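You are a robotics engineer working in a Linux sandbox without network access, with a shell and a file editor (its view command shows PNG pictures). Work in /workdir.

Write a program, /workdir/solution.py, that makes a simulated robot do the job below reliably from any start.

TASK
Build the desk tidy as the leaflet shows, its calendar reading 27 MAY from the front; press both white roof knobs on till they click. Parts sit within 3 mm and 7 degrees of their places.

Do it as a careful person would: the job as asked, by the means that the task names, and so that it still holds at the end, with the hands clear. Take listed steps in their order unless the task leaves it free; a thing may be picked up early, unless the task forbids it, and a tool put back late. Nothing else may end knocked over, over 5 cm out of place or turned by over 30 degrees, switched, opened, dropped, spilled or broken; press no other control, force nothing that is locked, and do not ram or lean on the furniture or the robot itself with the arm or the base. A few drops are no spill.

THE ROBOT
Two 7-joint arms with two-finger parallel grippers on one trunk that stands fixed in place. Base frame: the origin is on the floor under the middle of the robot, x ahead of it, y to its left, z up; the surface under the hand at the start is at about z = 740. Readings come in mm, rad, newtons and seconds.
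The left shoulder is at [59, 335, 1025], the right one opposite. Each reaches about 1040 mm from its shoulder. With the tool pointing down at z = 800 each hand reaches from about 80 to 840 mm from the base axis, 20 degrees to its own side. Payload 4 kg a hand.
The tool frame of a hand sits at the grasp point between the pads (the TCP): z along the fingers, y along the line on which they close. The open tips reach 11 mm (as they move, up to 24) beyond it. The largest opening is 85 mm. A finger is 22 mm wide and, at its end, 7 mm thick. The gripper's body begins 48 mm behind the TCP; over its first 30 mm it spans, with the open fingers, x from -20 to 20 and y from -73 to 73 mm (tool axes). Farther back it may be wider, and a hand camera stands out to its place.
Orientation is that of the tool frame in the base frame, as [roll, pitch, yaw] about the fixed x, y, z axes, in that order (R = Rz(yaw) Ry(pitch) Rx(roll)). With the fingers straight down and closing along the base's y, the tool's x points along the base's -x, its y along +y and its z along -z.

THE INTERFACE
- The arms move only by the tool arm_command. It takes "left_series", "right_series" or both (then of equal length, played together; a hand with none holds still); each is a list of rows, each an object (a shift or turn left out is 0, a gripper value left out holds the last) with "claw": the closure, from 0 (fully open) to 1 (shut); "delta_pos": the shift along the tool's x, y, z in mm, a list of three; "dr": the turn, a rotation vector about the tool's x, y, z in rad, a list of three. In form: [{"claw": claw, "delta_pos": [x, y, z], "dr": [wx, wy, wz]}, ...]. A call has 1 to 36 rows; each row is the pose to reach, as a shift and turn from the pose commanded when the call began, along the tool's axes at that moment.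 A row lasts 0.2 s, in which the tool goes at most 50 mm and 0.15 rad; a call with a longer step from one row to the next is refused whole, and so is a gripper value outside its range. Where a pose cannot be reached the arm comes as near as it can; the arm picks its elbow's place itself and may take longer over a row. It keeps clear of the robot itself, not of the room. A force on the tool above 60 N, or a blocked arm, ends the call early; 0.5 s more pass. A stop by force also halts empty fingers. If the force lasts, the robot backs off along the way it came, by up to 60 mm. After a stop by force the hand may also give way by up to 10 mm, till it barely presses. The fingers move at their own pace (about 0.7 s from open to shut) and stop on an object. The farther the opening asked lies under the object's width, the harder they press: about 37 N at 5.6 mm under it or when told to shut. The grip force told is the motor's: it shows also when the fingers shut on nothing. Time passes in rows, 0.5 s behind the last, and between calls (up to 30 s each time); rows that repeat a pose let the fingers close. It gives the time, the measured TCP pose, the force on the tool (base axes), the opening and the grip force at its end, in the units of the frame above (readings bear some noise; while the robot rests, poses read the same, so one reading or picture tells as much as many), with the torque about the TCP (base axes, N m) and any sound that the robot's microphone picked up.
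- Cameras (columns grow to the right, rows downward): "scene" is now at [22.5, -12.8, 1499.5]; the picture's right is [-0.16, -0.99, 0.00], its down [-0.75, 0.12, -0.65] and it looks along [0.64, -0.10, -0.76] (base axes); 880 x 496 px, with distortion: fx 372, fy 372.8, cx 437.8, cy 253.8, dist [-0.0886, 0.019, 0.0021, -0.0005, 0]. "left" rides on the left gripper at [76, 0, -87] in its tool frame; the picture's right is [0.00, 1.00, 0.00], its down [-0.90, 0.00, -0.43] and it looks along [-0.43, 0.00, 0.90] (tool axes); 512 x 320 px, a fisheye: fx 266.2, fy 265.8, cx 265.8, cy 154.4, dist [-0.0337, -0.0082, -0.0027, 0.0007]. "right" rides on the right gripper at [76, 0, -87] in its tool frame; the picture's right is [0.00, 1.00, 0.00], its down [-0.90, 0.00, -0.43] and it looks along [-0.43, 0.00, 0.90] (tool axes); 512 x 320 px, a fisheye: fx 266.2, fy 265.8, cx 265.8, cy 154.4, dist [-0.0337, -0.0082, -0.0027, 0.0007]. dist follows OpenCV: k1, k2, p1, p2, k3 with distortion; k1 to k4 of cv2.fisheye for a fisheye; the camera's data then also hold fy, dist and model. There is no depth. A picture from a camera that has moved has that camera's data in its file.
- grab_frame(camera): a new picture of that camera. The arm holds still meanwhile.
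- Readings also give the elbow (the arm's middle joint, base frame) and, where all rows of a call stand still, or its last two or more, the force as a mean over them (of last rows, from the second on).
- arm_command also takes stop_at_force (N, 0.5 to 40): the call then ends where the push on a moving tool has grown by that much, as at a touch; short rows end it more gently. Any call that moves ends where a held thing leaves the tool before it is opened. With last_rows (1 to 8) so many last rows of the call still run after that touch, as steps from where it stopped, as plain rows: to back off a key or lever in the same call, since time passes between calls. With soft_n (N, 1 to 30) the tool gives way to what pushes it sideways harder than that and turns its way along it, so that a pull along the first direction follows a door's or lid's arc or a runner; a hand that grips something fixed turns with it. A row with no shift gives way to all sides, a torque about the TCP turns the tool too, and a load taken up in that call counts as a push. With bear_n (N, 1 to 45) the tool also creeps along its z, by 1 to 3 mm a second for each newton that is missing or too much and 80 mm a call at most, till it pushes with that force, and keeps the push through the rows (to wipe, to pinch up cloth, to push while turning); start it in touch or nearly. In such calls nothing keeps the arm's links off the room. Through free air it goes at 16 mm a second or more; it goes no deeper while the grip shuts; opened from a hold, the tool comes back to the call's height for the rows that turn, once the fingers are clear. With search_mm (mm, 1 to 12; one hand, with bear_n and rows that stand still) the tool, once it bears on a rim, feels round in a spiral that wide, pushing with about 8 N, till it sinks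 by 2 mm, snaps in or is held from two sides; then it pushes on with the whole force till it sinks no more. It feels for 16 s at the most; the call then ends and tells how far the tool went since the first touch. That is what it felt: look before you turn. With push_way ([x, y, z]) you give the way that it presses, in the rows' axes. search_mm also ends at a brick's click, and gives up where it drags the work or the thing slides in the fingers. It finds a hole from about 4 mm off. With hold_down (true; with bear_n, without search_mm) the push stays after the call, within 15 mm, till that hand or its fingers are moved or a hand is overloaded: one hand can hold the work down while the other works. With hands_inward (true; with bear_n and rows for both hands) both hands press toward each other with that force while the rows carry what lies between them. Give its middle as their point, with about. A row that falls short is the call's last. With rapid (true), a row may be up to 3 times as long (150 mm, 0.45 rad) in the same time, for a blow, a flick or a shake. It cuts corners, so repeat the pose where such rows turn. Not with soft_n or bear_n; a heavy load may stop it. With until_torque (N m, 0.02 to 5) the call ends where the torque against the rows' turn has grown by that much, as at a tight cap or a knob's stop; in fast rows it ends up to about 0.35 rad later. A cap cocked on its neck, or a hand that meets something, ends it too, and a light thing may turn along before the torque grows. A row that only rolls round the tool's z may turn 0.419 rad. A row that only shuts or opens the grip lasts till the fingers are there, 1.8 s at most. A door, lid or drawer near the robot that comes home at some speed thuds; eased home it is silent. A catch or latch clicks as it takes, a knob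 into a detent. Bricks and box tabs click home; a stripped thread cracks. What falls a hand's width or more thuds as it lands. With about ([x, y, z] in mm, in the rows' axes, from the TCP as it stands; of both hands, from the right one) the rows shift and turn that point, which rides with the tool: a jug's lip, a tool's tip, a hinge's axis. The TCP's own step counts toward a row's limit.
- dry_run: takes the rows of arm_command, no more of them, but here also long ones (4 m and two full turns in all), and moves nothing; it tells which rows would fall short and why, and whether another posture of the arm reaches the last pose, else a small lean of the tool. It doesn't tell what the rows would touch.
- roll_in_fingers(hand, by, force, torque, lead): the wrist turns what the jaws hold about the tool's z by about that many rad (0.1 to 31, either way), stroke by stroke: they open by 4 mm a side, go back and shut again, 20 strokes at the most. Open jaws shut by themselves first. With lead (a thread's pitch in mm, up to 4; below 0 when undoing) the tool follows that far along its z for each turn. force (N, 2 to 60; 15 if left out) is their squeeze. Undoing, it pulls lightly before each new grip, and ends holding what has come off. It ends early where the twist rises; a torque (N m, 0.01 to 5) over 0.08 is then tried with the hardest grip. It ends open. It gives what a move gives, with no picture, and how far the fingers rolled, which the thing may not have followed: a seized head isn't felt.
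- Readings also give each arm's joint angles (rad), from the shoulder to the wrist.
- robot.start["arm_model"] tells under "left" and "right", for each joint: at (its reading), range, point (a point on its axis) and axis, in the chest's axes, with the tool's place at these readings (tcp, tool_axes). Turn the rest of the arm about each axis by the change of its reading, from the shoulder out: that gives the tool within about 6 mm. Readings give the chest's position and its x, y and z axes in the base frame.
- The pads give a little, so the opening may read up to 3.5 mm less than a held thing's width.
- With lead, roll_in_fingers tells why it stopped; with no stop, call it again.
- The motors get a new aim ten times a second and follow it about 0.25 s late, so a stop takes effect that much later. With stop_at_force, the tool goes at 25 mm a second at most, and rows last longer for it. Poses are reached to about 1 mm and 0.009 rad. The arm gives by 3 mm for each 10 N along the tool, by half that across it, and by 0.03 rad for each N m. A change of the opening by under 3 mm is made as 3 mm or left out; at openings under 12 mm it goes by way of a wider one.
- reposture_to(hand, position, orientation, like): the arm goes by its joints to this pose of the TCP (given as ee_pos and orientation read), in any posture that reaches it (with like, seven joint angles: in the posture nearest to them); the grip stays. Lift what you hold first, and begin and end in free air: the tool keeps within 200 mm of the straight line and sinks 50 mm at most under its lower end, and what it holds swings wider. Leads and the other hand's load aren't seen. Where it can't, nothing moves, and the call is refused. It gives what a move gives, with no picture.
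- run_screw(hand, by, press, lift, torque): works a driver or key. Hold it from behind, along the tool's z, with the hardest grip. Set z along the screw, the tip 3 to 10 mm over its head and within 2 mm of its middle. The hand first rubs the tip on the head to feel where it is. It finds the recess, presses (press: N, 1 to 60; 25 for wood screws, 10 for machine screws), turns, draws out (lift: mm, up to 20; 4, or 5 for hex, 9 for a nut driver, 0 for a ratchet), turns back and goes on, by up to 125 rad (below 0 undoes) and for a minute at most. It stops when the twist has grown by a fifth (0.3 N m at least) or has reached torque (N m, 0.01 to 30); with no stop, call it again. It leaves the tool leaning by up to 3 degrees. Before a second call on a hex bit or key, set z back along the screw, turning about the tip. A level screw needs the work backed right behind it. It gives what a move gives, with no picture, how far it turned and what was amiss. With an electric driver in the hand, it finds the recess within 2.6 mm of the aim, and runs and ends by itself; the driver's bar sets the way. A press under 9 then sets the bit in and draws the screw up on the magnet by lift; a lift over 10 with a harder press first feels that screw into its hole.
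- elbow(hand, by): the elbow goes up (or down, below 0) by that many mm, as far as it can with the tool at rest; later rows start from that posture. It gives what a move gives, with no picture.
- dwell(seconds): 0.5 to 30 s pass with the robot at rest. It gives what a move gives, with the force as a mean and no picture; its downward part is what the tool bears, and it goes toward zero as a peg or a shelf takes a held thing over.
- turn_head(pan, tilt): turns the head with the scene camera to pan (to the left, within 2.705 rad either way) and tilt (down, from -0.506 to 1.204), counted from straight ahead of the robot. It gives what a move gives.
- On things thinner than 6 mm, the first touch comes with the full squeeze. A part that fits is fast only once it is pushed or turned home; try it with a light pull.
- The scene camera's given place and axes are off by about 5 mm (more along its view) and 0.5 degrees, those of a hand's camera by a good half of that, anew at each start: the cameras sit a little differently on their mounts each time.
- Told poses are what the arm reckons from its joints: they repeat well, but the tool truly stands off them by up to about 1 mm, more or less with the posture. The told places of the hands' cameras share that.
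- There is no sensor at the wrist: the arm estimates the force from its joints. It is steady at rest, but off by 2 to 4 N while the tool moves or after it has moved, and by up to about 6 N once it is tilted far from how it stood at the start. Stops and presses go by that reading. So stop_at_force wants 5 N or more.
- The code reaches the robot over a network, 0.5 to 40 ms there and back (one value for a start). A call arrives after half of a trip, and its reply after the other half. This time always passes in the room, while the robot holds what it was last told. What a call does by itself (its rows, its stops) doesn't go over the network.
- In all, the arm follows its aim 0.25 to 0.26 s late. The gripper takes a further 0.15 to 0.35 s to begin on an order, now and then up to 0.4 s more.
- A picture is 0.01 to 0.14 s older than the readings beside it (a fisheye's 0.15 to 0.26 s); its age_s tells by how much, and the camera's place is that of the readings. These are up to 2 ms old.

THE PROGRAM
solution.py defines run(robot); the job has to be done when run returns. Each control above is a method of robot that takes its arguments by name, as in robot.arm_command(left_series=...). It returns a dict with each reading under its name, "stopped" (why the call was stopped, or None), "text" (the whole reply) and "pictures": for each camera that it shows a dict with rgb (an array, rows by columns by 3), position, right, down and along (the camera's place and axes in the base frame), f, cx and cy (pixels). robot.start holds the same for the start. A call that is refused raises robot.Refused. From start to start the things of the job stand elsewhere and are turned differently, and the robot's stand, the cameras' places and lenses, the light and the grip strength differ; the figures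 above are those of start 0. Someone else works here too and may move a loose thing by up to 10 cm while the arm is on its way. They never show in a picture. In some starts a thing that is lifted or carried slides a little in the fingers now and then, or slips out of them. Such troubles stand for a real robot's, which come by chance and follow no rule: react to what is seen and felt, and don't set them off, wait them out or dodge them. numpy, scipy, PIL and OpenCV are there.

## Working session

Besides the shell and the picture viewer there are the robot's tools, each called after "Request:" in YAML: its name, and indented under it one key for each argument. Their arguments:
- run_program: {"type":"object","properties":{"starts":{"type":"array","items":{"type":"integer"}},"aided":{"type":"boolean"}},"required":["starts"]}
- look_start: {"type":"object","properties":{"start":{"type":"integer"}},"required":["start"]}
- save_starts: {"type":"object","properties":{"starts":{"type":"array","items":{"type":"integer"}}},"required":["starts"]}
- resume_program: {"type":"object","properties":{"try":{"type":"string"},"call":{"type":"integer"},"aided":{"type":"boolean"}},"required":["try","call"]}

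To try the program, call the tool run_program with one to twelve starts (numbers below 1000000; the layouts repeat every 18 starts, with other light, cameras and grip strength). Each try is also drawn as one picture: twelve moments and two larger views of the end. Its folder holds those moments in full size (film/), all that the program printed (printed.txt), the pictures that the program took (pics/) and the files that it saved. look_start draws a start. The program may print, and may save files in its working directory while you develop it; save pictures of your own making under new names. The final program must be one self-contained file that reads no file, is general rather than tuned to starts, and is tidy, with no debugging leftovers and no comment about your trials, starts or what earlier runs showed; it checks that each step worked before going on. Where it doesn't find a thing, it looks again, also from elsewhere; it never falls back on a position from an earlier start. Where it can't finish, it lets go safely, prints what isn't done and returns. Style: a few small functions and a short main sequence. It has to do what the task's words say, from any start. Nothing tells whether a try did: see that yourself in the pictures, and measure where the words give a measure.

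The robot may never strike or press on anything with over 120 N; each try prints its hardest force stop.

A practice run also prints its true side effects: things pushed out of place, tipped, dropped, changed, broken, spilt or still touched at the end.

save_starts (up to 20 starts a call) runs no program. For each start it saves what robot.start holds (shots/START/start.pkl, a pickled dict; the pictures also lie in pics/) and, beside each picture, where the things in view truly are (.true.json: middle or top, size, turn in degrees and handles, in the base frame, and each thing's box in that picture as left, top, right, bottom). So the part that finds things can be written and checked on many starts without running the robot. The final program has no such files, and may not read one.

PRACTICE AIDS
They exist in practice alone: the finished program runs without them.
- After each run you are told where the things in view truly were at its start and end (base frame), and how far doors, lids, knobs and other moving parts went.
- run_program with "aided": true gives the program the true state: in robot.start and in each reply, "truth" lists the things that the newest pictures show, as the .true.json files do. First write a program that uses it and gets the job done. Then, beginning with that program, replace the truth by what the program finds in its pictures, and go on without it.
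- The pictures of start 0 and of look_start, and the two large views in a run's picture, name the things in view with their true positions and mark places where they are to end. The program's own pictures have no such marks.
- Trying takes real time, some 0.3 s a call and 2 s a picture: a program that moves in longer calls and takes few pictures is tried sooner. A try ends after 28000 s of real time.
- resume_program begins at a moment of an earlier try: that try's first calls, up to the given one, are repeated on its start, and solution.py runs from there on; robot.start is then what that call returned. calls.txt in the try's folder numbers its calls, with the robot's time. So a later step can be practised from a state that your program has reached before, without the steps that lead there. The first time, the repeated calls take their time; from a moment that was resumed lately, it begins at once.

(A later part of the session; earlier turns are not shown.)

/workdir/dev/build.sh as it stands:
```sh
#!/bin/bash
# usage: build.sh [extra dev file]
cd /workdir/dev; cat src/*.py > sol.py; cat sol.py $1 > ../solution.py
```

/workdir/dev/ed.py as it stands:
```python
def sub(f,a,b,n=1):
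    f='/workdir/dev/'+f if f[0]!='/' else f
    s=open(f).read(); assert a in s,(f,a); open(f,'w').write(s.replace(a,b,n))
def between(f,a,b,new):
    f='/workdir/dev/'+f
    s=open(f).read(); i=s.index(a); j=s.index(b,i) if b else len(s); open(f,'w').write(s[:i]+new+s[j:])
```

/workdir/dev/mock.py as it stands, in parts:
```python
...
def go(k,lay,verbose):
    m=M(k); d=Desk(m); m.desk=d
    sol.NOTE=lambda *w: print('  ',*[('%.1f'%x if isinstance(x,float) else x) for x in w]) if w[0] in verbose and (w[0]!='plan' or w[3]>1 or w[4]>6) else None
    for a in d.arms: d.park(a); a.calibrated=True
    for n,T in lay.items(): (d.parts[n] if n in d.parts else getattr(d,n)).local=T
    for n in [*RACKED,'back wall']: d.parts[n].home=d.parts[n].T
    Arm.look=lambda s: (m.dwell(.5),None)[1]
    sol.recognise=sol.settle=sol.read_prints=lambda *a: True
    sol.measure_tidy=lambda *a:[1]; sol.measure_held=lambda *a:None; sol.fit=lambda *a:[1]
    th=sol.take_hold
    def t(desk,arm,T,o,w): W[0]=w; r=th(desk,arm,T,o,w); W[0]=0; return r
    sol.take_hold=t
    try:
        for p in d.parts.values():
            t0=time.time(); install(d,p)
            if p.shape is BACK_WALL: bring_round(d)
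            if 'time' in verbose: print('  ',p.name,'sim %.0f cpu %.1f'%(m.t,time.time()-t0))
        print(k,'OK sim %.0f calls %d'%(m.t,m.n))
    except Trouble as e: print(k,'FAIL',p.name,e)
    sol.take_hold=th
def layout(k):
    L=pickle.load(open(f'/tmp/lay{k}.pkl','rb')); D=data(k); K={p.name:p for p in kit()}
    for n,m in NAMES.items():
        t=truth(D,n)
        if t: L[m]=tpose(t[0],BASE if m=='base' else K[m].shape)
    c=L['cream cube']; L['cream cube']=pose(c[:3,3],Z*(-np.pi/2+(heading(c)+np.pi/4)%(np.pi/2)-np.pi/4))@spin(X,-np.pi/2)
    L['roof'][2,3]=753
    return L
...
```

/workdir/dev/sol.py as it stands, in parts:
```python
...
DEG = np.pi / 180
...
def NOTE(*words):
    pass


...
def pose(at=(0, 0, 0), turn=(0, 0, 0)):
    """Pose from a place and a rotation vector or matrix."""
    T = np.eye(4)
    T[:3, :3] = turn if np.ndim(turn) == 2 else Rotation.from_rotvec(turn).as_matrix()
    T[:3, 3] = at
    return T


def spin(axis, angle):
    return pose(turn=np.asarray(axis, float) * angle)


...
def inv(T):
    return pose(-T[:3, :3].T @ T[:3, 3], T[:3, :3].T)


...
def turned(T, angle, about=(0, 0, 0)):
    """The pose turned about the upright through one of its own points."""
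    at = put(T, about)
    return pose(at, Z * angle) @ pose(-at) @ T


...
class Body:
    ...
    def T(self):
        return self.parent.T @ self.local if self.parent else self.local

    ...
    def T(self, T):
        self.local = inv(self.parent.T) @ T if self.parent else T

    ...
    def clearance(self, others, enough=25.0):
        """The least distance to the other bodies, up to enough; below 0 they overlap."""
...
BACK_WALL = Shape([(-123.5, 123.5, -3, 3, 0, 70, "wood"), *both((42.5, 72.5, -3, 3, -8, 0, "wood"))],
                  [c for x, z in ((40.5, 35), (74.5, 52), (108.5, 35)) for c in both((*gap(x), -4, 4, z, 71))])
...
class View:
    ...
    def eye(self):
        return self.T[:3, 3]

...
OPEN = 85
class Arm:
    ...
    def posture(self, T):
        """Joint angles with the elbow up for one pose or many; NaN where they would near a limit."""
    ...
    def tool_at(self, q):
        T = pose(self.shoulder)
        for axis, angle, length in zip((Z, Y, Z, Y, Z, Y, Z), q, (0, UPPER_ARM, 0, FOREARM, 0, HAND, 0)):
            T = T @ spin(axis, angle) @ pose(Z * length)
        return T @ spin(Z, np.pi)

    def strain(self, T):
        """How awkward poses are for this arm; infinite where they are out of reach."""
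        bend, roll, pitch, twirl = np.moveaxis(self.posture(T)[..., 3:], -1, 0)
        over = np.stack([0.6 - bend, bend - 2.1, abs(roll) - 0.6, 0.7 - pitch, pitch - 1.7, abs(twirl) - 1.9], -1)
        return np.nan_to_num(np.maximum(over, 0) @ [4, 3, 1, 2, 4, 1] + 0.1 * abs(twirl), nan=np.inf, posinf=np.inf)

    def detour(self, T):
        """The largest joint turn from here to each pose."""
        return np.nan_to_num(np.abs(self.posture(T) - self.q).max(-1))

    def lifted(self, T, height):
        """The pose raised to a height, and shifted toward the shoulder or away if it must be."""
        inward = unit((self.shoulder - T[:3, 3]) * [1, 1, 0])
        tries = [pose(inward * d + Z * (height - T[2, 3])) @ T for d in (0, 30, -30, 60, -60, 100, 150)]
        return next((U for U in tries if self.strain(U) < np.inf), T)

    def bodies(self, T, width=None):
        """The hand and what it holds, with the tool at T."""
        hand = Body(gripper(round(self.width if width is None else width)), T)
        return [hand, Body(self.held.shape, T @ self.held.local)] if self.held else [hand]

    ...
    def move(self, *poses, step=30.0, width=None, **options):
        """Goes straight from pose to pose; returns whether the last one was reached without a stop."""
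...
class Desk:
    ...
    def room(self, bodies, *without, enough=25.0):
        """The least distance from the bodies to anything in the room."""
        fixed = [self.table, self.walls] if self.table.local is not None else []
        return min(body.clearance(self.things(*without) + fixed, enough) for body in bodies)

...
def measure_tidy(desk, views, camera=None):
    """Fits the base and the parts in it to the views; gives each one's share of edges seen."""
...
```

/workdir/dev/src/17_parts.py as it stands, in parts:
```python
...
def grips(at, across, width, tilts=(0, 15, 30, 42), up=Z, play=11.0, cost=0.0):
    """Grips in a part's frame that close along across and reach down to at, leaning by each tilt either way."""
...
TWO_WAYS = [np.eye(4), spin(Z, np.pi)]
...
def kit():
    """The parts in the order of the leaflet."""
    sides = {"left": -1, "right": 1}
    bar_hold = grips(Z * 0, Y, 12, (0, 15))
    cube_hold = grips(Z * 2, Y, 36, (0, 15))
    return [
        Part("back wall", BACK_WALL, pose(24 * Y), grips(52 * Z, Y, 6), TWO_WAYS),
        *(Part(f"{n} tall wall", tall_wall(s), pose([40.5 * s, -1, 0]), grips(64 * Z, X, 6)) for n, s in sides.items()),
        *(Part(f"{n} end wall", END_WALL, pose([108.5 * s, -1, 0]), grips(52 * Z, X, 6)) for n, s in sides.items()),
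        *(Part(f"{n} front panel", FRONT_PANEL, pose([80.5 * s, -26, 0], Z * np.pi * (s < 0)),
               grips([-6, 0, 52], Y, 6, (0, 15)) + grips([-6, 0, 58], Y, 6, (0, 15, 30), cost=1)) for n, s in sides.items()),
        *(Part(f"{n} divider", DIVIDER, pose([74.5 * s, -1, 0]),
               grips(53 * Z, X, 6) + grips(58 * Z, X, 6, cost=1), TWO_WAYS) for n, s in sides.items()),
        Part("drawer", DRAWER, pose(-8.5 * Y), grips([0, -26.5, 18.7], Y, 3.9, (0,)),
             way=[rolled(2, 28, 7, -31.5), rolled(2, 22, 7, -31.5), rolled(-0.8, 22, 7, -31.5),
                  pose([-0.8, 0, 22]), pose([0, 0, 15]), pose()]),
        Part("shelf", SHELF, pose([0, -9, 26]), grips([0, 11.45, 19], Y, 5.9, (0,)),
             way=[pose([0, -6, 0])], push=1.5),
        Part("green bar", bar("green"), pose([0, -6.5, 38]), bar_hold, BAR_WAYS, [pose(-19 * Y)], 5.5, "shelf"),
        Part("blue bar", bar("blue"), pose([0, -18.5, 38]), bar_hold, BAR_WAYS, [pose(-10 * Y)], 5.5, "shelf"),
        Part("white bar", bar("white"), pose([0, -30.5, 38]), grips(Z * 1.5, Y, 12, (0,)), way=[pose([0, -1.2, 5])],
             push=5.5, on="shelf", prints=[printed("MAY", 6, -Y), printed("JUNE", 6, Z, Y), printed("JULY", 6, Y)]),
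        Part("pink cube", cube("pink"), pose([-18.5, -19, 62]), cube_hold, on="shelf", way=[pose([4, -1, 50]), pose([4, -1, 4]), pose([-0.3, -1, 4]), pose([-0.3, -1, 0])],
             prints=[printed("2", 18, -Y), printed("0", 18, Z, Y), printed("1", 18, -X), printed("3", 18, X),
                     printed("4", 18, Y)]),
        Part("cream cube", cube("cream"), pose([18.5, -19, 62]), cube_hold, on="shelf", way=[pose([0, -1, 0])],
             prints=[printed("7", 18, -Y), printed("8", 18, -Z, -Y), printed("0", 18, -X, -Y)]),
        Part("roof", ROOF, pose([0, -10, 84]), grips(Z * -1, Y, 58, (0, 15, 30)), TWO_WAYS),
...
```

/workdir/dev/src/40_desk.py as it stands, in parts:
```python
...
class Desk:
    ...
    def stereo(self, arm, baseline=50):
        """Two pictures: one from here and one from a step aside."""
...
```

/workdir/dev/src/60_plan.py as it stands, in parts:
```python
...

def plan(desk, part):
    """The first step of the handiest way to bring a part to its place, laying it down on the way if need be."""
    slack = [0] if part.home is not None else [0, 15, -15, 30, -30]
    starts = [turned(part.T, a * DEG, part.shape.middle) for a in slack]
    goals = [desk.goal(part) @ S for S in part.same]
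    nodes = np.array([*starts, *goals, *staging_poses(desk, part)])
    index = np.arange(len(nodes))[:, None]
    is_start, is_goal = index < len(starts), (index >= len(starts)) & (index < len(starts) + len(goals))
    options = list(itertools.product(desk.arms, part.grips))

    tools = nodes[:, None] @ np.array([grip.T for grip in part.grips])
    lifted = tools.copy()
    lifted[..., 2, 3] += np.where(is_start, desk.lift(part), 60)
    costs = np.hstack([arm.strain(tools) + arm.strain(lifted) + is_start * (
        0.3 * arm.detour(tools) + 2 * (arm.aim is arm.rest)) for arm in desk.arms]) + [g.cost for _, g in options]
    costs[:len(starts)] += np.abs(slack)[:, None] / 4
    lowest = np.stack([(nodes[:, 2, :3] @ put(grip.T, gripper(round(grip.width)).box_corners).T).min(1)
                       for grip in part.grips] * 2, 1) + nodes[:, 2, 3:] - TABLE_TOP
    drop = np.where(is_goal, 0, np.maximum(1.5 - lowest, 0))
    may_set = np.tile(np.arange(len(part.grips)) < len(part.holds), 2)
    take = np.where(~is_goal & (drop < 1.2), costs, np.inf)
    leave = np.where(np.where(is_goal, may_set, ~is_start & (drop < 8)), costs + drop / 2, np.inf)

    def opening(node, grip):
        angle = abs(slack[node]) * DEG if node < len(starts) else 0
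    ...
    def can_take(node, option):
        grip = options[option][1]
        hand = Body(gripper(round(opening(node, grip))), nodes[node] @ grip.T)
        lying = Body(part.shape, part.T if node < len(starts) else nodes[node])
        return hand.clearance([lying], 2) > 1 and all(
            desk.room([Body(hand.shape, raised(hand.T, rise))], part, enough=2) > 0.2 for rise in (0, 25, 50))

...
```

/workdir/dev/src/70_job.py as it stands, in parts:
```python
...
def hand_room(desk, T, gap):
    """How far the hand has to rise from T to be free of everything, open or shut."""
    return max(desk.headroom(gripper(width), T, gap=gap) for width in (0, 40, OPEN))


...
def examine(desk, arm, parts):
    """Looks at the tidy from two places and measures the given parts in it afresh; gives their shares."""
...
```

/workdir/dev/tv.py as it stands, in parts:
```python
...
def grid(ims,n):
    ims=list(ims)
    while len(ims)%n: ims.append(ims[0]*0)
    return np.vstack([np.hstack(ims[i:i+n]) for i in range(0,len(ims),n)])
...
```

```bash
cd /workdir/dev; python3 - <<'EOF'
from ed import *
sub('src/60_plan.py','''    slack = [0] if part.home is not None else [0, 15, -15, 30, -30]
    starts = [turned(part.T, a * DEG, part.shape.middle) for a in slack]
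''','''    starts, slack, fees = zip(*leeways(part))
''')
sub('src/60_plan.py','''    costs[:len(starts)] += np.abs(slack)[:, None] / 4
''','''    costs[:len(starts)] += np.c_[list(fees)]
''')
sub('src/60_plan.py','''def plan(desk''','''def leeways(part):
    """Poses that the closing fingers may bring a part into, each with its angle to them and a fee.

    At the edge of the reach a loose part may be turned a little, and the back wall leant in its stand.
    """
    if part.home is None and not part.placed:
        return [(turned(part.T, a * DEG, part.shape.middle), a, abs(a) / 4) for a in (0, 15, -15, 30, -30)]
    leans = (0, 3, -3, 6, -6) if part.shape is BACK_WALL else (0,)
    return [(part.T @ spin(X, a * DEG), a, a * a / 5) for a in leans]


def plan(desk''')
sub('src/17_parts.py','grips(52 * Z, Y, 6), TWO_WAYS)','''[g for x in (0, -57, 57) for g in grips([x, 0, 54], Y, 6, (0, 15, 30, 40, 50), cost=abs(x) / 30)],
             TWO_WAYS)''')
EOF
./build.sh; time python3 mock.py plan,drag,dragging,travel,time 0
```

```text
   plan back wall right 1 21.3 slack 3 w 6 tilts [40. 40.]
   drag 14 gap 51.56279 [798. 324. 264.]
   dragging left 11 14 -14.8
   drag 122 gap 0.0 [822. 324. 274.]
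   back wall sim 97 cpu 5.4
   plan left tall wall left 1 15.2 slack 0 w 6 tilts [30. 30.]
   left tall wall sim 141 cpu 0.9
   plan right tall wall left 1 13.0 slack 0 w 6 tilts [15. 15.]
   right tall wall sim 182 cpu 0.5
0 FAIL left end wall there is no way to grip and place the left end wall
real	0m8.178s
user	0m7.584s
sys	0m0.776s
```

```bash
cd /workdir/dev; python3 - <<'EOF'
from ed import *
between('src/60_plan.py','    path = [np.array([26, 26, 0])]',None,'''    path, moves, lengths = [np.array([26, 26, 0])], moves.reshape(-1, 3), np.where(lengths, lengths, np.inf).ravel()
    while value[tuple(path[-1] % value.shape)] < ending[tuple(path[-1] % value.shape)] and len(path) < 120:
        path.append(path[-1] + moves[np.argmin(value[tuple(((path[-1] + moves) % value.shape).T)] + lengths)])
    NOTE("drag", len(path), "gaps", [int(gaps[tuple(p % value.shape)]) for p in path[::3]], grid[tuple(path[-1] % value.shape)] / [1, 1, DEG])
    path = ndimage.uniform_filter1d(np.array([path[0], *path, path[-1]], float) - path[0], 3, 0, mode="nearest")
    return [pose([x, y, desk.base.T[2, 3]], Z * a) for x, y, a in here + path * [cell, cell, turn]]


''')
EOF
./build.sh; time python3 mock.py plan,drag,dragging,travel,time 0
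```

```text
   plan back wall right 1 21.3 slack 3 w 6 tilts [40. 40.]
   drag 12 gaps [45, 78, 51, 52] [486.  12. 264.]
   dragging right 14 14 -27.8
   drag 1 gaps [60] [486.  12. -96.]
   back wall sim 85 cpu 5.3
   plan left tall wall left 1 12.9 slack 0 w 6 tilts [0. 0.]
   left tall wall sim 136 cpu 1.0
   plan right tall wall left 1 13.0 slack 0 w 6 tilts [15. 15.]
   right tall wall sim 177 cpu 0.6
   plan left end wall left 1 12.5 slack 0 w 6 tilts [0. 0.]
   left end wall sim 220 cpu 0.8
   plan right end wall left 1 12.9 slack 0 w 6 tilts [15. 15.]
   right end wall sim 263 cpu 0.9
   plan left front panel left 1 12.9 slack 0 w 6 tilts [0. 0.]
   left front panel sim 306 cpu 0.6
   plan right front panel left 1 12.6 slack 0 w 6 tilts [0. 0.]
   right front panel sim 346 cpu 0.5
   plan left divider left 1 14.3 slack 0 w 6 tilts [0. 0.]
   left divider sim 387 cpu 0.5
   plan right divider left 1 14.6 slack 0 w 6 tilts [15. 15.]
   right divider sim 437 cpu 0.9
   plan drawer right 1 16.3 slack -15 w 3.9 tilts [0. 0.]
   drawer sim 494 cpu 1.6
   travel right 3 -0.8 18
0 FAIL shelf the right arm has no free way
real	0m14.993s
user	0m14.453s
sys	0m0.732s
```

```bash
cd /workdir/dev; python3 - <<'EOF'
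from ed import *
sub('src/60_plan.py','hand.clearance([lying], 2) > 1 and','hand.clearance([lying], 2) > 0.2 and')
sub('mock.py',"    except Trouble as e: print(k,'FAIL',p.name,e)","    except Trouble as e: print(k,'FAIL',p.name,e,[f.name+str(f.lineno) for f in traceback.extract_tb(e.__traceback__)][2:]); DBG.update(d=d,e=e)")
sub('mock.py',"W=[0]","W=[0]; DBG={}")
EOF
./build.sh; cat > t15.py <<'EOF'
from mock import *
go(0,layout(0),[])
tb=DBG['e'].__traceback__
while tb.tb_next: tb=tb.tb_next
l=tb.tb_frame.f_locals; d=DBG['d']; a=l['arm']
print(a.aim,l['T']); 
for q in l['joints']: print(q)
for A,B in zip(l['joints'],l['joints'][1:]): print([round(d.room(a.bodies(a.tool_at(q)))) for q in np.linspace(A,B,12)])
EOF
python3 t15.py
```

```text
0 FAIL shelf the right arm has no free way ['pick_up1372', 'find1153', 'travel938']
[[  0.25   0.     0.97 375.43]
 [ -0.    -1.     0.    63.25]
 [  0.97  -0.    -0.25 813.47]
 [  0.     0.     0.     1.  ]] [[   0.99   -0.     -0.13  450.37]
 [  -0.     -1.      0.   -309.22]
 [  -0.13   -0.     -0.99  838.39]
 [   0.      0.      0.      1.  ]]
[ 1.53  1.13  0.    1.97  1.54 -1.31 -0.04]
[ 1.53  0.49  0.    1.98 -1.44  1.35  2.46]
[0.05 0.29 0.   1.44 0.01 1.54 0.05]
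[0.05 0.56 0.   1.86 0.01 0.85 0.04]
[25, 8, -12, 25, 25, 25, 25, 25, 25, 25, 25, 25]
[25, 25, 25, 25, 25, 25, 25, 25, 25, 25, 25, 25]
[25, 25, 25, 25, 25, 25, 25, 25, 25, 25, 25, 25]
```

```bash
cd /workdir/dev; python3 - <<'EOF'
from ed import *
between('src/40_desk.py','        eyes = [spin(Z','        novelty = np.full','''        choices = np.array(list(itertools.product((1, 1.2, 1.45), (15, 33, 50), *[range(0, 360, 30)] * 2)))
        eyes = np.tile(np.eye(4), (len(choices), 1, 1))
        eyes[:, :3, :3] = Rotation.from_euler("ZYZ", choices[:, [2, 1, 3]] - [0, 180, 0], degrees=True).as_matrix()
        eyes[:, :3, 3] = point - eyes[:, :3, 2] * distance * choices[:, :1]
        tools = eyes @ inv(arm.mount)
        costs = (0.5 * arm.strain(tools) + 0.3 * arm.detour(tools) + 3 * (1 + tools[:, 2, 2])
                 + 4 * choices[:, 0] + abs(choices[:, 1] - 33) / 30)
        costs[~(arm.posture(tools)[:, 5] > 0.35) | (tools[:, 2, 2] > -0.5)] = np.inf
''')
between('src/70_job.py','def examine','    views = desk.stereo(arm)\n    measure_tidy(desk, views)\n    others','''def examine(desk, arm, parts):
    """Looks down at the tidy from two places and measures the given parts in it afresh; gives their shares."""
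    above = arm.lifted(arm.aim, arm.aim[2, 3] + hand_room(desk, arm.aim, 25))
    arm.move(above, above, width=OPEN)
''')
EOF
./build.sh; time python3 mock.py plan,drag,dragging,travel,time 0 | tail -n +20
```

```text
   plan right divider left 1 14.6 slack 0 w 6 tilts [15. 15.]
   right divider sim 421 cpu 1.0
   plan drawer right 1 12.6 slack 0 w 3.9 tilts [0. 0.]
   drawer sim 470 cpu 1.2
   plan shelf right 1 13.1 slack 0 w 5.9 tilts [0. 0.]
   shelf sim 517 cpu 1.2
   plan green bar right 1 12.6 slack 0 w 12 tilts [0. 0.]
   green bar sim 562 cpu 1.1
0 FAIL blue bar there is no way to grip and place the blue bar ['pick_up1376', 'plan1323']
real	0m18.696s
user	0m18.097s
sys	0m0.792s
```

```bash
cd /workdir/dev; python3 - <<'EOF'
from ed import *
sub('src/17_parts.py','pose(-19 * Y)','pose(-20 * Y)')
sub('src/17_parts.py','pose(-10 * Y)','pose(-11.5 * Y)')
sub('mock.py',"w[4]>6","w[4]>16")
EOF
./build.sh; (python3 mock.py plan,drag,travel 0 1 2 3 4 > /tmp/m1.txt 2>&1 &  python3 mock.py plan,drag,travel 5 6 7 8 9 11 > /tmp/m2.txt 2>&1; wait); cat /tmp/m1.txt /tmp/m2.txt | cut -c1-200
```

```text
   plan back wall right 1 21.3 slack 3 w 6 tilts [40. 40.]
   drag 12 gaps [45, 78, 51, 52] [486.  12. 264.]
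   drag 1 gaps [60] [486.  12. -96.]
   plan cream cube right 2 30.1 slack 0 w 36.0 tilts [20. 70.  0.  0.]
   plan roof right 1 18.4 slack -15 w 58 tilts [15. 15.]
   plan right knob right 1 16.3 slack 0 w 15 tilts [30. 30.]
0 OK sim 927 calls 612
   drag 10 gaps [41, 59, 52, 33] [412.  20. 275.]
   drag 1 gaps [33] [412.  20. -85.]
   plan shelf right 2 26.6 slack 0 w 59.0 tilts [20. 20.  0.  0.]
   plan white bar right 2 26.5 slack 0 w 72.0 tilts [20. 20.  0.  0.]
   plan cream cube right 2 29.4 slack 0 w 36.0 tilts [20. 70.  0.  0.]
1 OK sim 990 calls 650
   plan back wall left 1 20.7 slack 3 w 6 tilts [40. 40.]
   drag 13 gaps [18, 33, 36, 25, 24] [551. -31. -89.]
   drag 1 gaps [24] [551. -31. -89.]
Traceback (most recent call last):
  File "/workdir/dev/mock.py", line 53, in <module>
    for k in map(int,sys.argv[2:]): go(k,layout(k),sys.argv[1].split(','))
                                    ~~^^^^^^^^^^^^^^^^^^^^^^^^^^^^^^^^^^^^
  File "/workdir/dev/mock.py", line 38, in go
    t0=time.time(); install(d,p)
                    ~~~~~~~^^^^^
  File "/workdir/dev/sol.py", line 1533, in install
    step = pick_up(desk, part)
  File "/workdir/dev/sol.py", line 1375, in pick_up
    views = find(desk, part)
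  File "/workdir/dev/sol.py", line 1149, in find
    for T in guesses(desk, part):
             ~~~~~~~^^^^^^^^^^^^
  File "/workdir/dev/sol.py", line 1140, in guesses
    for score, T in spot(desk, view, [part], rests, headings_for(part.shape))[:2]:
                    ~~~~^^^^^^^^^^^^^^^^^^^^^^^^^^^^^^^^^^^^^^^^^^^^^^^^^^^^^
  File "/workdir/dev/sol.py", line 988, in spot
    places = blobs(view, outline, raised(rest, TABLE_TOP + 3), desk.table, masked)
  File "/workdir/dev/sol.py", line 691, in blobs
    like = np.max([view.likeness(c) for c in set(shape.colours) - {None}], axis=0)
                   ^^^^^^^^^^^^^
AttributeError: 'NoneType' object has no attribute 'likeness'
   drag 9 gaps [41, 32, 68] [480.   1. -90.]
   drag 1 gaps [64] [480.   1. -90.]
   plan blue bar right 2 33.5 slack 15 w 12.0 tilts [35. 35.  0.  0.]
   plan white bar right 2 29.1 slack 0 w 12.0 tilts [20. 20.  0.  0.]
   plan cream cube right 2 30.3 slack 0 w 36.0 tilts [20. 70.  0.  0.]
5 OK sim 985 calls 652
   plan back wall left 1 24.2 slack 3 w 6 tilts [50. 50.]
   drag 9 gaps [21, 74, 99] [480.   2. -87.]
   drag 1 gaps [98] [480.   2. -87.]
   plan drawer right 2 29.4 slack 0 w 68.0 tilts [35. 35.  0.  0.]
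   plan shelf right 2 26.6 slack 0 w 74.0 tilts [20. 20.  0.  0.]
   plan cream cube right 2 32.6 slack 0 w 36.0 tilts [20. 70.  0.  0.]
   plan roof right 1 22.7 slack -30 w 58 tilts [30. 30.]
6 OK sim 1042 calls 658
   drag 9 gaps [47, 42, 48] [395.  56. -97.]
   drag 1 gaps [34] [395.  56. -97.]
   plan cream cube right 2 30.1 slack 0 w 36.0 tilts [20. 70. 15. 15.]
7 OK sim 918 calls 606
   drag 5 gaps [90, 55] [460.  14. -98.]
   drag 1 gaps [36] [460.  14. -98.]
   plan cream cube right 2 30.0 slack 0 w 36.0 tilts [20. 70.  0.  0.]
8 OK sim 942 calls 612
   drag 6 gaps [24, 39] [491.  13. -90.]
   drag 1 gaps [39] [491.  13. -90.]
   plan shelf right 2 35.7 slack 30 w 74.0 tilts [20. 20.  0.  0.]
   plan cream cube right 2 29.6 slack 0 w 36.0 tilts [20. 70.  0.  0.]
9 OK sim 959 calls 638
   drag 11 gaps [44, 45, 46, 38] [425.  15. 271.]
   drag 1 gaps [38] [425.  15. -89.]
   plan drawer right 2 29.8 slack 0 w 68.0 tilts [35. 35.  0.  0.]
   plan cream cube right 2 29.0 slack 0 w 36.0 tilts [20. 70.  0.  0.]
11 OK sim 974 calls 639
```

```bash
cd /workdir/dev && ls -la src && wc -l src/*.py && cat build.sh && cat tail.py
```

```text
total 104
drwxr-xr-x 2 agent agent  4096 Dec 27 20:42 .
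drwxr-xr-x 3 agent agent  4096 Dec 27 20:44 ..
-rw-r--r-- 1 agent agent  2302 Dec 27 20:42 00_head.py
-rw-r--r-- 1 agent agent  8519 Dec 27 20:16 10_shape.py
-rw-r--r-- 1 agent agent  3203 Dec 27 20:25 15_kit.py
-rw-r--r-- 1 agent agent  7852 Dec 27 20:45 17_parts.py
-rw-r--r-- 1 agent agent 15363 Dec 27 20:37 20_vision.py
-rw-r--r-- 1 agent agent  5885 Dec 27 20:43 30_arm.py
-rw-r--r-- 1 agent agent  6814 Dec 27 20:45 40_desk.py
-rw-r--r-- 1 agent agent 12565 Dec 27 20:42 50_find.py
-rw-r--r-- 1 agent agent  6999 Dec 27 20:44 60_plan.py
-rw-r--r-- 1 agent agent 10174 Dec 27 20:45 70_job.py
   93 src/00_head.py
  180 src/10_shape.py
   59 src/15_kit.py
  122 src/17_parts.py
  285 src/20_vision.py
  111 src/30_arm.py
  129 src/40_desk.py
  249 src/50_find.py
  122 src/60_plan.py
  240 src/70_job.py
 1590 total
#!/bin/bash
# usage: build.sh [extra dev file]
cd /workdir/dev; cat src/*.py > sol.py; cat sol.py $1 > ../solution.py


import pickle, time, traceback
np.set_printoptions(precision=2, suppress=True, linewidth=220)
_L = {}


def _fmt(w):
    return "%.2f" % w if isinstance(w, (float, np.floating)) else "(%s)" % ",".join(map(_fmt, w)) if isinstance(w, tuple) else str(w)


def NOTE(*words):
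    print("%d@%.0f" % (len(_L["rec"]), _L.get("t", 0)), *map(_fmt, words), file=_L["f"], flush=True)


class _Rec:
    def __init__(self, robot):
        self.r, self.start, self.Refused = robot, robot.start, robot.Refused

    def __getattr__(self, name):
        def call(**kw):
            try:
                out = getattr(self.r, name)(**kw)
            except self.Refused as e:
                _L["rec"].append((name, kw, str(e)))
                NOTE("REFUSED", name, e)
                raise
            _L["t"] = out.get("time_s", _L.get("t", 0))
            keep = dict(out)
            keep["pictures"] = {k: dict(p, rgb=cv2.imencode(".png", p["rgb"])[1].tobytes()) for k, p in out.get("pictures", {}).items()}
            _L["rec"].append((name, kw, keep))
            extra = [k for k in out if "sound" in k or "heard" in k]
            if extra:
                NOTE("SOUND", [out[k] for k in extra])
            if out.get("stopped") and "stop_at_force" not in kw:
                NOTE("STOPPED", name, out["stopped"])
            return out
        return call


_run, _install = run, install


def install(desk, part):
    NOTE("=====", part.name)
    _install(desk, part)
    if part.name == STOP_AFTER:
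        raise Trouble("dev stop")


STOP_AFTER = None


def run(robot):
    _L.update(f=open("log.txt", "w"), rec=[])
    t0 = time.time()
    try:
        _run(_Rec(robot))
    except Exception:
        NOTE("CRASH", traceback.format_exc())
        print(traceback.format_exc()[-300:])
    finally:
        NOTE("END real", time.time() - t0)
        pickle.dump((robot.start, _L["rec"]), open("rec.pkl", "wb"))
```

```bash
cd /workdir/dev && cat src/00_head.py src/10_shape.py src/15_kit.py
```

```text
"""Builds the slot-together desk tidy and sets its calendar to 27 MAY.

Every part has a model made of boxes. The head camera finds the parts roughly, the hand
cameras fit the models' edges to a fraction of a millimetre, and each part is then picked,
measured in the fingers, lowered into its place and checked there.
Lengths are in mm, angles in rad, and poses are 4 x 4 matrices in the robot's base frame.
"""
import copy
import itertools
from collections import namedtuple
from functools import cached_property, lru_cache

import cv2
import numpy as np
from scipy import ndimage
from scipy.spatial import ConvexHull
from scipy.spatial.transform import Rotation

X, Y, Z = AXES = np.eye(3)
DEG = np.pi / 180
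HANDS = ("left", "right")


def NOTE(*words):
    pass


class Trouble(Exception):
    """The job cannot go on."""


class Mishap(Trouble):
    """A step went wrong in a way that another go may mend."""


# ---------------------------------------------------------------- poses

def unit(v):
    return np.asarray(v, float) / np.linalg.norm(v)


def pose(at=(0, 0, 0), turn=(0, 0, 0)):
    """Pose from a place and a rotation vector or matrix."""
    T = np.eye(4)
    T[:3, :3] = turn if np.ndim(turn) == 2 else Rotation.from_rotvec(turn).as_matrix()
    T[:3, 3] = at
    return T


def spin(axis, angle):
    return pose(turn=np.asarray(axis, float) * angle)


def aimed(at, z, y):
    """Pose with the given z axis and its y axis as near to y as can be."""
    z = unit(z)
    y = unit(y - z * np.dot(y, z))
    return pose(at, np.c_[np.cross(y, z), y, z])


def inv(T):
    return pose(-T[:3, :3].T @ T[:3, 3], T[:3, :3].T)


def put(T, points):
    return np.asarray(points, float) @ T[:3, :3].T + T[:3, 3]


def twist(T):
    """Shift and rotation vector of a pose."""
    return np.r_[T[:3, 3], Rotation.from_matrix(T[:3, :3]).as_rotvec()]


def apart(A, B):
    """Distance and angle between two poses."""
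    d = twist(inv(A) @ B)
    return np.linalg.norm(d[:3]), np.linalg.norm(d[3:])


def raised(T, by):
    return pose(Z * by) @ T


def turned(T, angle, about=(0, 0, 0)):
    """The pose turned about the upright through one of its own points."""
    at = put(T, about)
    return pose(at, Z * angle) @ pose(-at) @ T


def heading(T):
    return np.arctan2(T[1, 0], T[0, 0])


# ---------------------------------------------------------------- shapes

def depth_in(boxes, points):
    """How deep each point lies in the deepest of the boxes (below 0: how far outside)."""
    p = points[..., None, :]
    return np.minimum(p - boxes[:, 0::2], boxes[:, 1::2] - p).min(-1).max(-1)


def ticks(lo, hi, step, rim=0.0):
    rim = min(rim, (hi - lo) / 4)
    n = max(2, round((hi - lo - 2 * rim) / step))
    return lo + rim + (np.arange(n) + 0.5) * (hi - lo - 2 * rim) / n


def box_lines(box, step, rim=None):
    """The twelve edges of a box, each as (points, axis); without a rim the points reach the corners."""
    span = np.reshape(box, (3, 2))
    for k in range(3):
        i, j, (lo, hi) = (k + 1) % 3, (k + 2) % 3, span[k]
        t = np.linspace(lo, hi, int((hi - lo) / step) + 2) if rim is None else ticks(lo, hi, step, rim)
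        for u, v in itertools.product(span[i], span[j]):
            yield u * AXES[i] + v * AXES[j] + t[:, None] * AXES[k], k


def ring(centre, axis, radius, count=12):
    """Points on a circle with the directions there, as (n, 6)."""
    a = np.linspace(0, 2 * np.pi, count, endpoint=False)[:, None]
    u, v, _ = aimed(centre, axis, [0.3, 0.5, 0.1])[:3, :3].T
    return np.c_[centre + radius * (u * np.cos(a) + v * np.sin(a)), v * np.cos(a) - u * np.sin(a)]


class Shape:
    """Boxes (x0, x1, y0, y1, z0, z1, colour) less cuts, with points on their edges and faces.

    Blunt boxes stand for round things: they hide and block, and their edges are given as curves.
    """

    def __init__(self, boxes, cuts=(), blunt=(), curves=(), step=3.0):
        self.colours = [b[6] for b in [*boxes, *blunt]]
        self.boxes = np.array([b[:6] for b in [*boxes, *blunt]], float)
        self.sharp, self.cuts = self.boxes[:len(boxes)], np.array(cuts, float).reshape(-1, 6)
        self.curves, self.step = curves, step
        self.lo, self.hi = self.boxes[:, 0::2].min(0), self.boxes[:, 1::2].max(0)
        self.middle, self.size = (self.lo + self.hi) / 2, self.hi - self.lo
        self.corners = np.array(list(itertools.product(*zip(self.lo, self.hi))))
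        self.box_corners = np.array([c for box in self.boxes for c in itertools.product(*box.reshape(3, 2))])

    def holds(self, points):
        inside = depth_in(self.boxes, points) > 0
        return inside & (depth_in(self.cuts, points) < 0) if len(self.cuts) else inside

    @cached_property
    def frame(self):
        """Points all along the boxes' edges, for clearances."""
        steps = np.clip((self.boxes[:, 1::2] - self.boxes[:, 0::2]).min(1) / 3, 4, 40)
        return np.vstack([p for box, step in zip(self.boxes, steps) for p, _ in box_lines(box, step)])

    @cached_property
    def edges(self):
        """Points on the sharp edges with the directions there, as (n, 6)."""
        rims = [np.clip(cut.reshape(3, 2), box[0::2, None], box[1::2, None]) for cut in self.cuts for box in self.sharp]
        found = [np.zeros((0, 6)), *self.curves]
        for box in [*self.sharp, *(r for r in rims if np.ptp(r, axis=1).all())]:
            for p, k in box_lines(box, self.step, 1.5):
                a, b = 0.1 * AXES[k - 1], 0.1 * AXES[k - 2]
                p = p[self.holds(p[:, None] + [a + b, a - b, b - a, -a - b]).sum(1) % 2 == 1]
                found.append(np.c_[p, np.tile(AXES[k], (len(p), 1))])
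        return np.unique(np.vstack(found).round(3), axis=0)

    def outline(self, eye):
        return self.edges

    @cached_property
    def faces(self):
        """Points on the surface with their normals, as (n, 6), and their colours."""
        found, colours = [], []
        for (box, colour), k, side in itertools.product(zip(self.boxes, self.colours), range(3), (0, 1)):
            span, normal = box.reshape(3, 2), AXES[k] * (2 * side - 1)
            p = np.array(list(itertools.product(*([span[k, side]] if i == k else ticks(*span[i], 2 * self.step, 1)
                                                  for i in range(3)))))
            p = p[self.holds(p - 0.1 * normal) & ~self.holds(p + 0.1 * normal) & (colour is not None)]
            found.append(np.c_[p, np.tile(normal, (len(p), 1))])
            colours += [colour] * len(p)
        return np.vstack(found), np.array(colours)

    @cached_property
    def rests(self):
        """The poses in which the shape lies firmly on the plane z = 0 with its middle over the origin."""
        hull, found = ConvexHull(self.frame), []
        mass = np.average(self.boxes.reshape(-1, 3, 2).mean(2), 0, np.ptp(self.boxes.reshape(-1, 3, 2), axis=2).prod(1))
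        for plane in np.unique(hull.equations.round(6), axis=0):
            T = pose(-Z * plane[3]) @ inv(aimed([0, 0, 0], -plane[:3], Y if abs(plane[1]) < 0.9 else Z))
            T = raised(T, -put(T, self.frame)[:, 2].min())
            points, centre = put(T, self.frame), put(T, mass)
            foot = ConvexHull(points[points[:, 2] < 0.05, :2], qhull_options="QJ").equations
            if (foot @ [*centre[:2], 1]).max() < -0.2 * centre[2]:
                found.append(pose(-put(T, self.middle) * [1, 1, 0]) @ T)
        return sorted(found, key=lambda T: -T[2, 2])


class Ball(Shape):
    """A ball round the origin, whose outline depends on where it is seen from."""

    def __init__(self, radius, foot, colour):
        r = radius * 0.55
        super().__init__([], blunt=[(-r, r, -r, r, -r, r, colour)], step=1.5)
        self.radius, self.lo[2] = radius, -foot
        self.corners = np.array(list(itertools.product((-radius, radius), (-radius, radius), (-foot, radius))))
        self.size, self.rests = np.ptp(self.corners, axis=0), [pose(Z * foot)]

    def outline(self, eye):
        k = (self.radius / np.linalg.norm(eye)) ** 2
        return ring(k * eye, eye, self.radius * np.sqrt(1 - k), 40)


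class Body:
    """A shape at a pose. With a parent, it moves with that body."""

    def __init__(self, shape, local=None, parent=None):
        self.shape, self.local, self.parent = shape, local, parent

    @property
    def T(self):
        return self.parent.T @ self.local if self.parent else self.local

    @T.setter
    def T(self, T):
        self.local = inv(self.parent.T) @ T if self.parent else T

    @property
    def middle(self):
        return put(self.T, self.shape.middle)

    def hides(self, points, eye):
        """Which points this body hides from the eye."""
        back = inv(self.T)
        p = put(back, points)
        d = put(back, eye) - p
        d[np.abs(d) < 1e-9] = 1e-9
        a = (self.shape.boxes[:, 0::2] + 0.05 - p[:, None]) / d[:, None]
        b = (self.shape.boxes[:, 1::2] - 0.05 - p[:, None]) / d[:, None]
        enter, leave = np.minimum(a, b).max(-1), np.maximum(a, b).min(-1)
        return ((enter < leave) & (leave > 0) & (enter < 1)).any(1)

    def clearance(self, others, enough=25.0):
        """The least distance to the other bodies, up to enough; below 0 they overlap."""
        least, back = enough, inv(self.T)
        for other in others:
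            T = back @ other.T
            corners = put(T, other.shape.corners)
            if np.maximum(corners.min(0) - self.shape.hi, self.shape.lo - corners.max(0)).max() < least:
                for shape, p in (self.shape, put(T, other.shape.frame)), (other.shape, put(inv(T), self.shape.frame)):
                    p = p[((p > shape.lo - least) & (p < shape.hi + least)).all(1)]
                    least = min(least, -depth_in(shape.boxes, p).max(initial=-least))
        return least


def both(box):
    """A box and its mirror image in x."""
    return [box, (-box[1], -box[0], *box[2:])]


def tip_reach(width):
    """How far the finger tips stand beyond the TCP at an opening."""
    return 24.3 - 57.15 * (1 - np.cos(np.arcsin((width / 2 - 5.5) / 57.15)))


@lru_cache
def gripper(width, grown=0):
    """The fingers with their links, the hand, the cameras and the wrist, in the tool frame."""
    w, tip = width / 2, tip_reach(width)
    finger = [(11, w, w + 7, tip - 37, tip), (11, w, w + 14.5, tip - 43, tip - 7),
              (15, w, w + 27, tip - 52, tip - 44), (20, min(w, 8), min(w + 45, 73), -80, tip - 52)]
    boxes = [(-x - grown, x + grown, *sorted((s * y0, s * (y1 + grown))), z0, z1 + grown, None)
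             for x, y0, y1, z0, z1 in finger for s in (-1, 1)]
    hand = [(-20, 20, -40, 40, -80, -48, None), (-46, 46, -50, 50, -355, -80, None),
            (50, 100, -22, 22, -115, -68, None), (0, 90, -50, 50, -205, -140, None)]
    return Shape([], blunt=boxes + hand[:2 if grown else 4])


# ---------------------------------------------------------------- the kit
# A part's frame lies as in the finished tidy: x to the right seen from the front, y to the back, z up.

def gap(u):
    return u - 3.25, u + 3.25


def tall_wall(side):
    """The ledge is on the face that looks to the middle of the tidy."""
    ledge = (*sorted((-3 * side, -8.5 * side)), -38, 21.5, 0, 26, "wood")
    return Shape([(-3, 3, -38, 38, 0, 84, "purple"), (-3, 3, -15, 9, -8, 0, "purple"), ledge],
                 [(-4, 4, *gap(-25), 45, 85), (-4, 4, *gap(25), -1, 35)], [(-2.3, 2.3, -11.3, -6.7, 84, 100, "wood")])


def flower():
    hearts = [put(spin(Y, k * np.pi / 3), 10 * Z) + 24 * Z for k in range(6)]
    petals = np.vstack([ring(heart, Y, 6.7, 18) for heart in hearts])
    outer = (np.linalg.norm(petals[:, None, :3] - hearts, axis=2).min(1) > 6.6) & (petals[:, 2] > 12.5)
    face = np.vstack([petals[outer & (np.linalg.norm(petals[:, :3] - 24 * Z, axis=1) > 10)], ring(24 * Z, Y, 5.3)])
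    return Shape([(-13, 13, -3, 3, 0, 7.5, "orange"), (-9, 9, -3, 3, -6, 0, "orange")], (),
                 [(-6, 6, -3, 3, 7.5, 37, "orange"), (-13.5, 13.5, -3, 3, 14.5, 33.5, "orange")],
                 [face + [0, y, 0, 0, 0, 0] for y in (-3, 3)])


def bar(colour):
    return Shape([(-36, 36, -6, 6, -6, 6, colour)])


def cube(colour):
    return Shape([(-18, 18, -18, 18, -18, 18, colour)])


BASE = Shape([(-130, 130, -46, 46, -13, 0, "wood")],
             [*both((*gap(40.5), -16.3, 8.2, -9, 1)), *both((*gap(108.5), -16.3, 8.2, -9, 1)),
              *both((42.3, 72.8, *gap(24), -9, 1))])
BACK_WALL = Shape([(-123.5, 123.5, -3, 3, 0, 70, "wood"), *both((42.5, 72.5, -3, 3, -8, 0, "wood"))],
                  [c for x, z in ((40.5, 35), (74.5, 52), (108.5, 35)) for c in both((*gap(x), -4, 4, z, 71))])
END_WALL = Shape([(-3, 3, -38, 38, 0, 70, "teal"), (-3, 3, -15, 9, -8, 0, "teal")],
                 [(-4, 4, *gap(-25), 45, 71), (-4, 4, *gap(25), -1, 35)])
DIVIDER = Shape([(-3, 3, -38, 38, 0, 70, "yellow")], [(-4, 4, *gap(y), -1, 52) for y in (-25, 25)])
FRONT_PANEL = Shape([(-43, 43, -3, 3, 45, 70, "pink"), (-36.7, 43, -3, 3, 0, 45, "pink")],
                    [(*gap(28), -4, 4, -1, 45), (*gap(-6), -4, 4, 52, 71)])
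DRAWER = Shape([(-31.5, 31.5, -28.5, -24.6, 0, 24, "pink"), (-31.5, 31.5, 25, 28.5, 0, 24, "wood"),
                *both((28, 31.5, -24.6, 25, 0, 24, "wood")), (-28, 28, -24.6, 25, 0, 3.8, "wood")],
               blunt=[(-6, 6, -39.5, -28.5, 6, 18, None)])
SHELF = Shape([(-37, 37, -29.5, 29.5, 0, 6, "wood"), (-25, 25, 8.5, 14.4, 6, 34, "wood")])
ROOF = Shape([(-52, 52, -29, 29, 0, 6, "wood")], [(-9.2, 9.2, *gap(0), -1, 7)],
             curves=[ring([x, 0, 6], Z, 2.7, 8) for x in (-40.5, 40.5)])
KNOB = Ball(7.5, 6.5, "white")

TABLE_TOP = 740.0
TABLE = Shape([(-400, 400, -605, 605, -25, 0, "table")], step=25)
WALLS = Shape([(400, 900, -1100, 1100, -100, 1200, None), (-900, 900, -1100, -605, -100, 1200, None)])
LEAFLET = Shape([(0, 2, -215, 215, 0, 308, "paper")], step=12)
MAT = Shape([(-131, 131, -135, 135, 0, 6, "dark")], step=8)
STAND = Shape([(-126, 126, -28, 28, -12, 0, "dark")], step=8)
RACK = Shape([(-136, 136, -126, 48, -12, 0, "dark")], step=8)
```

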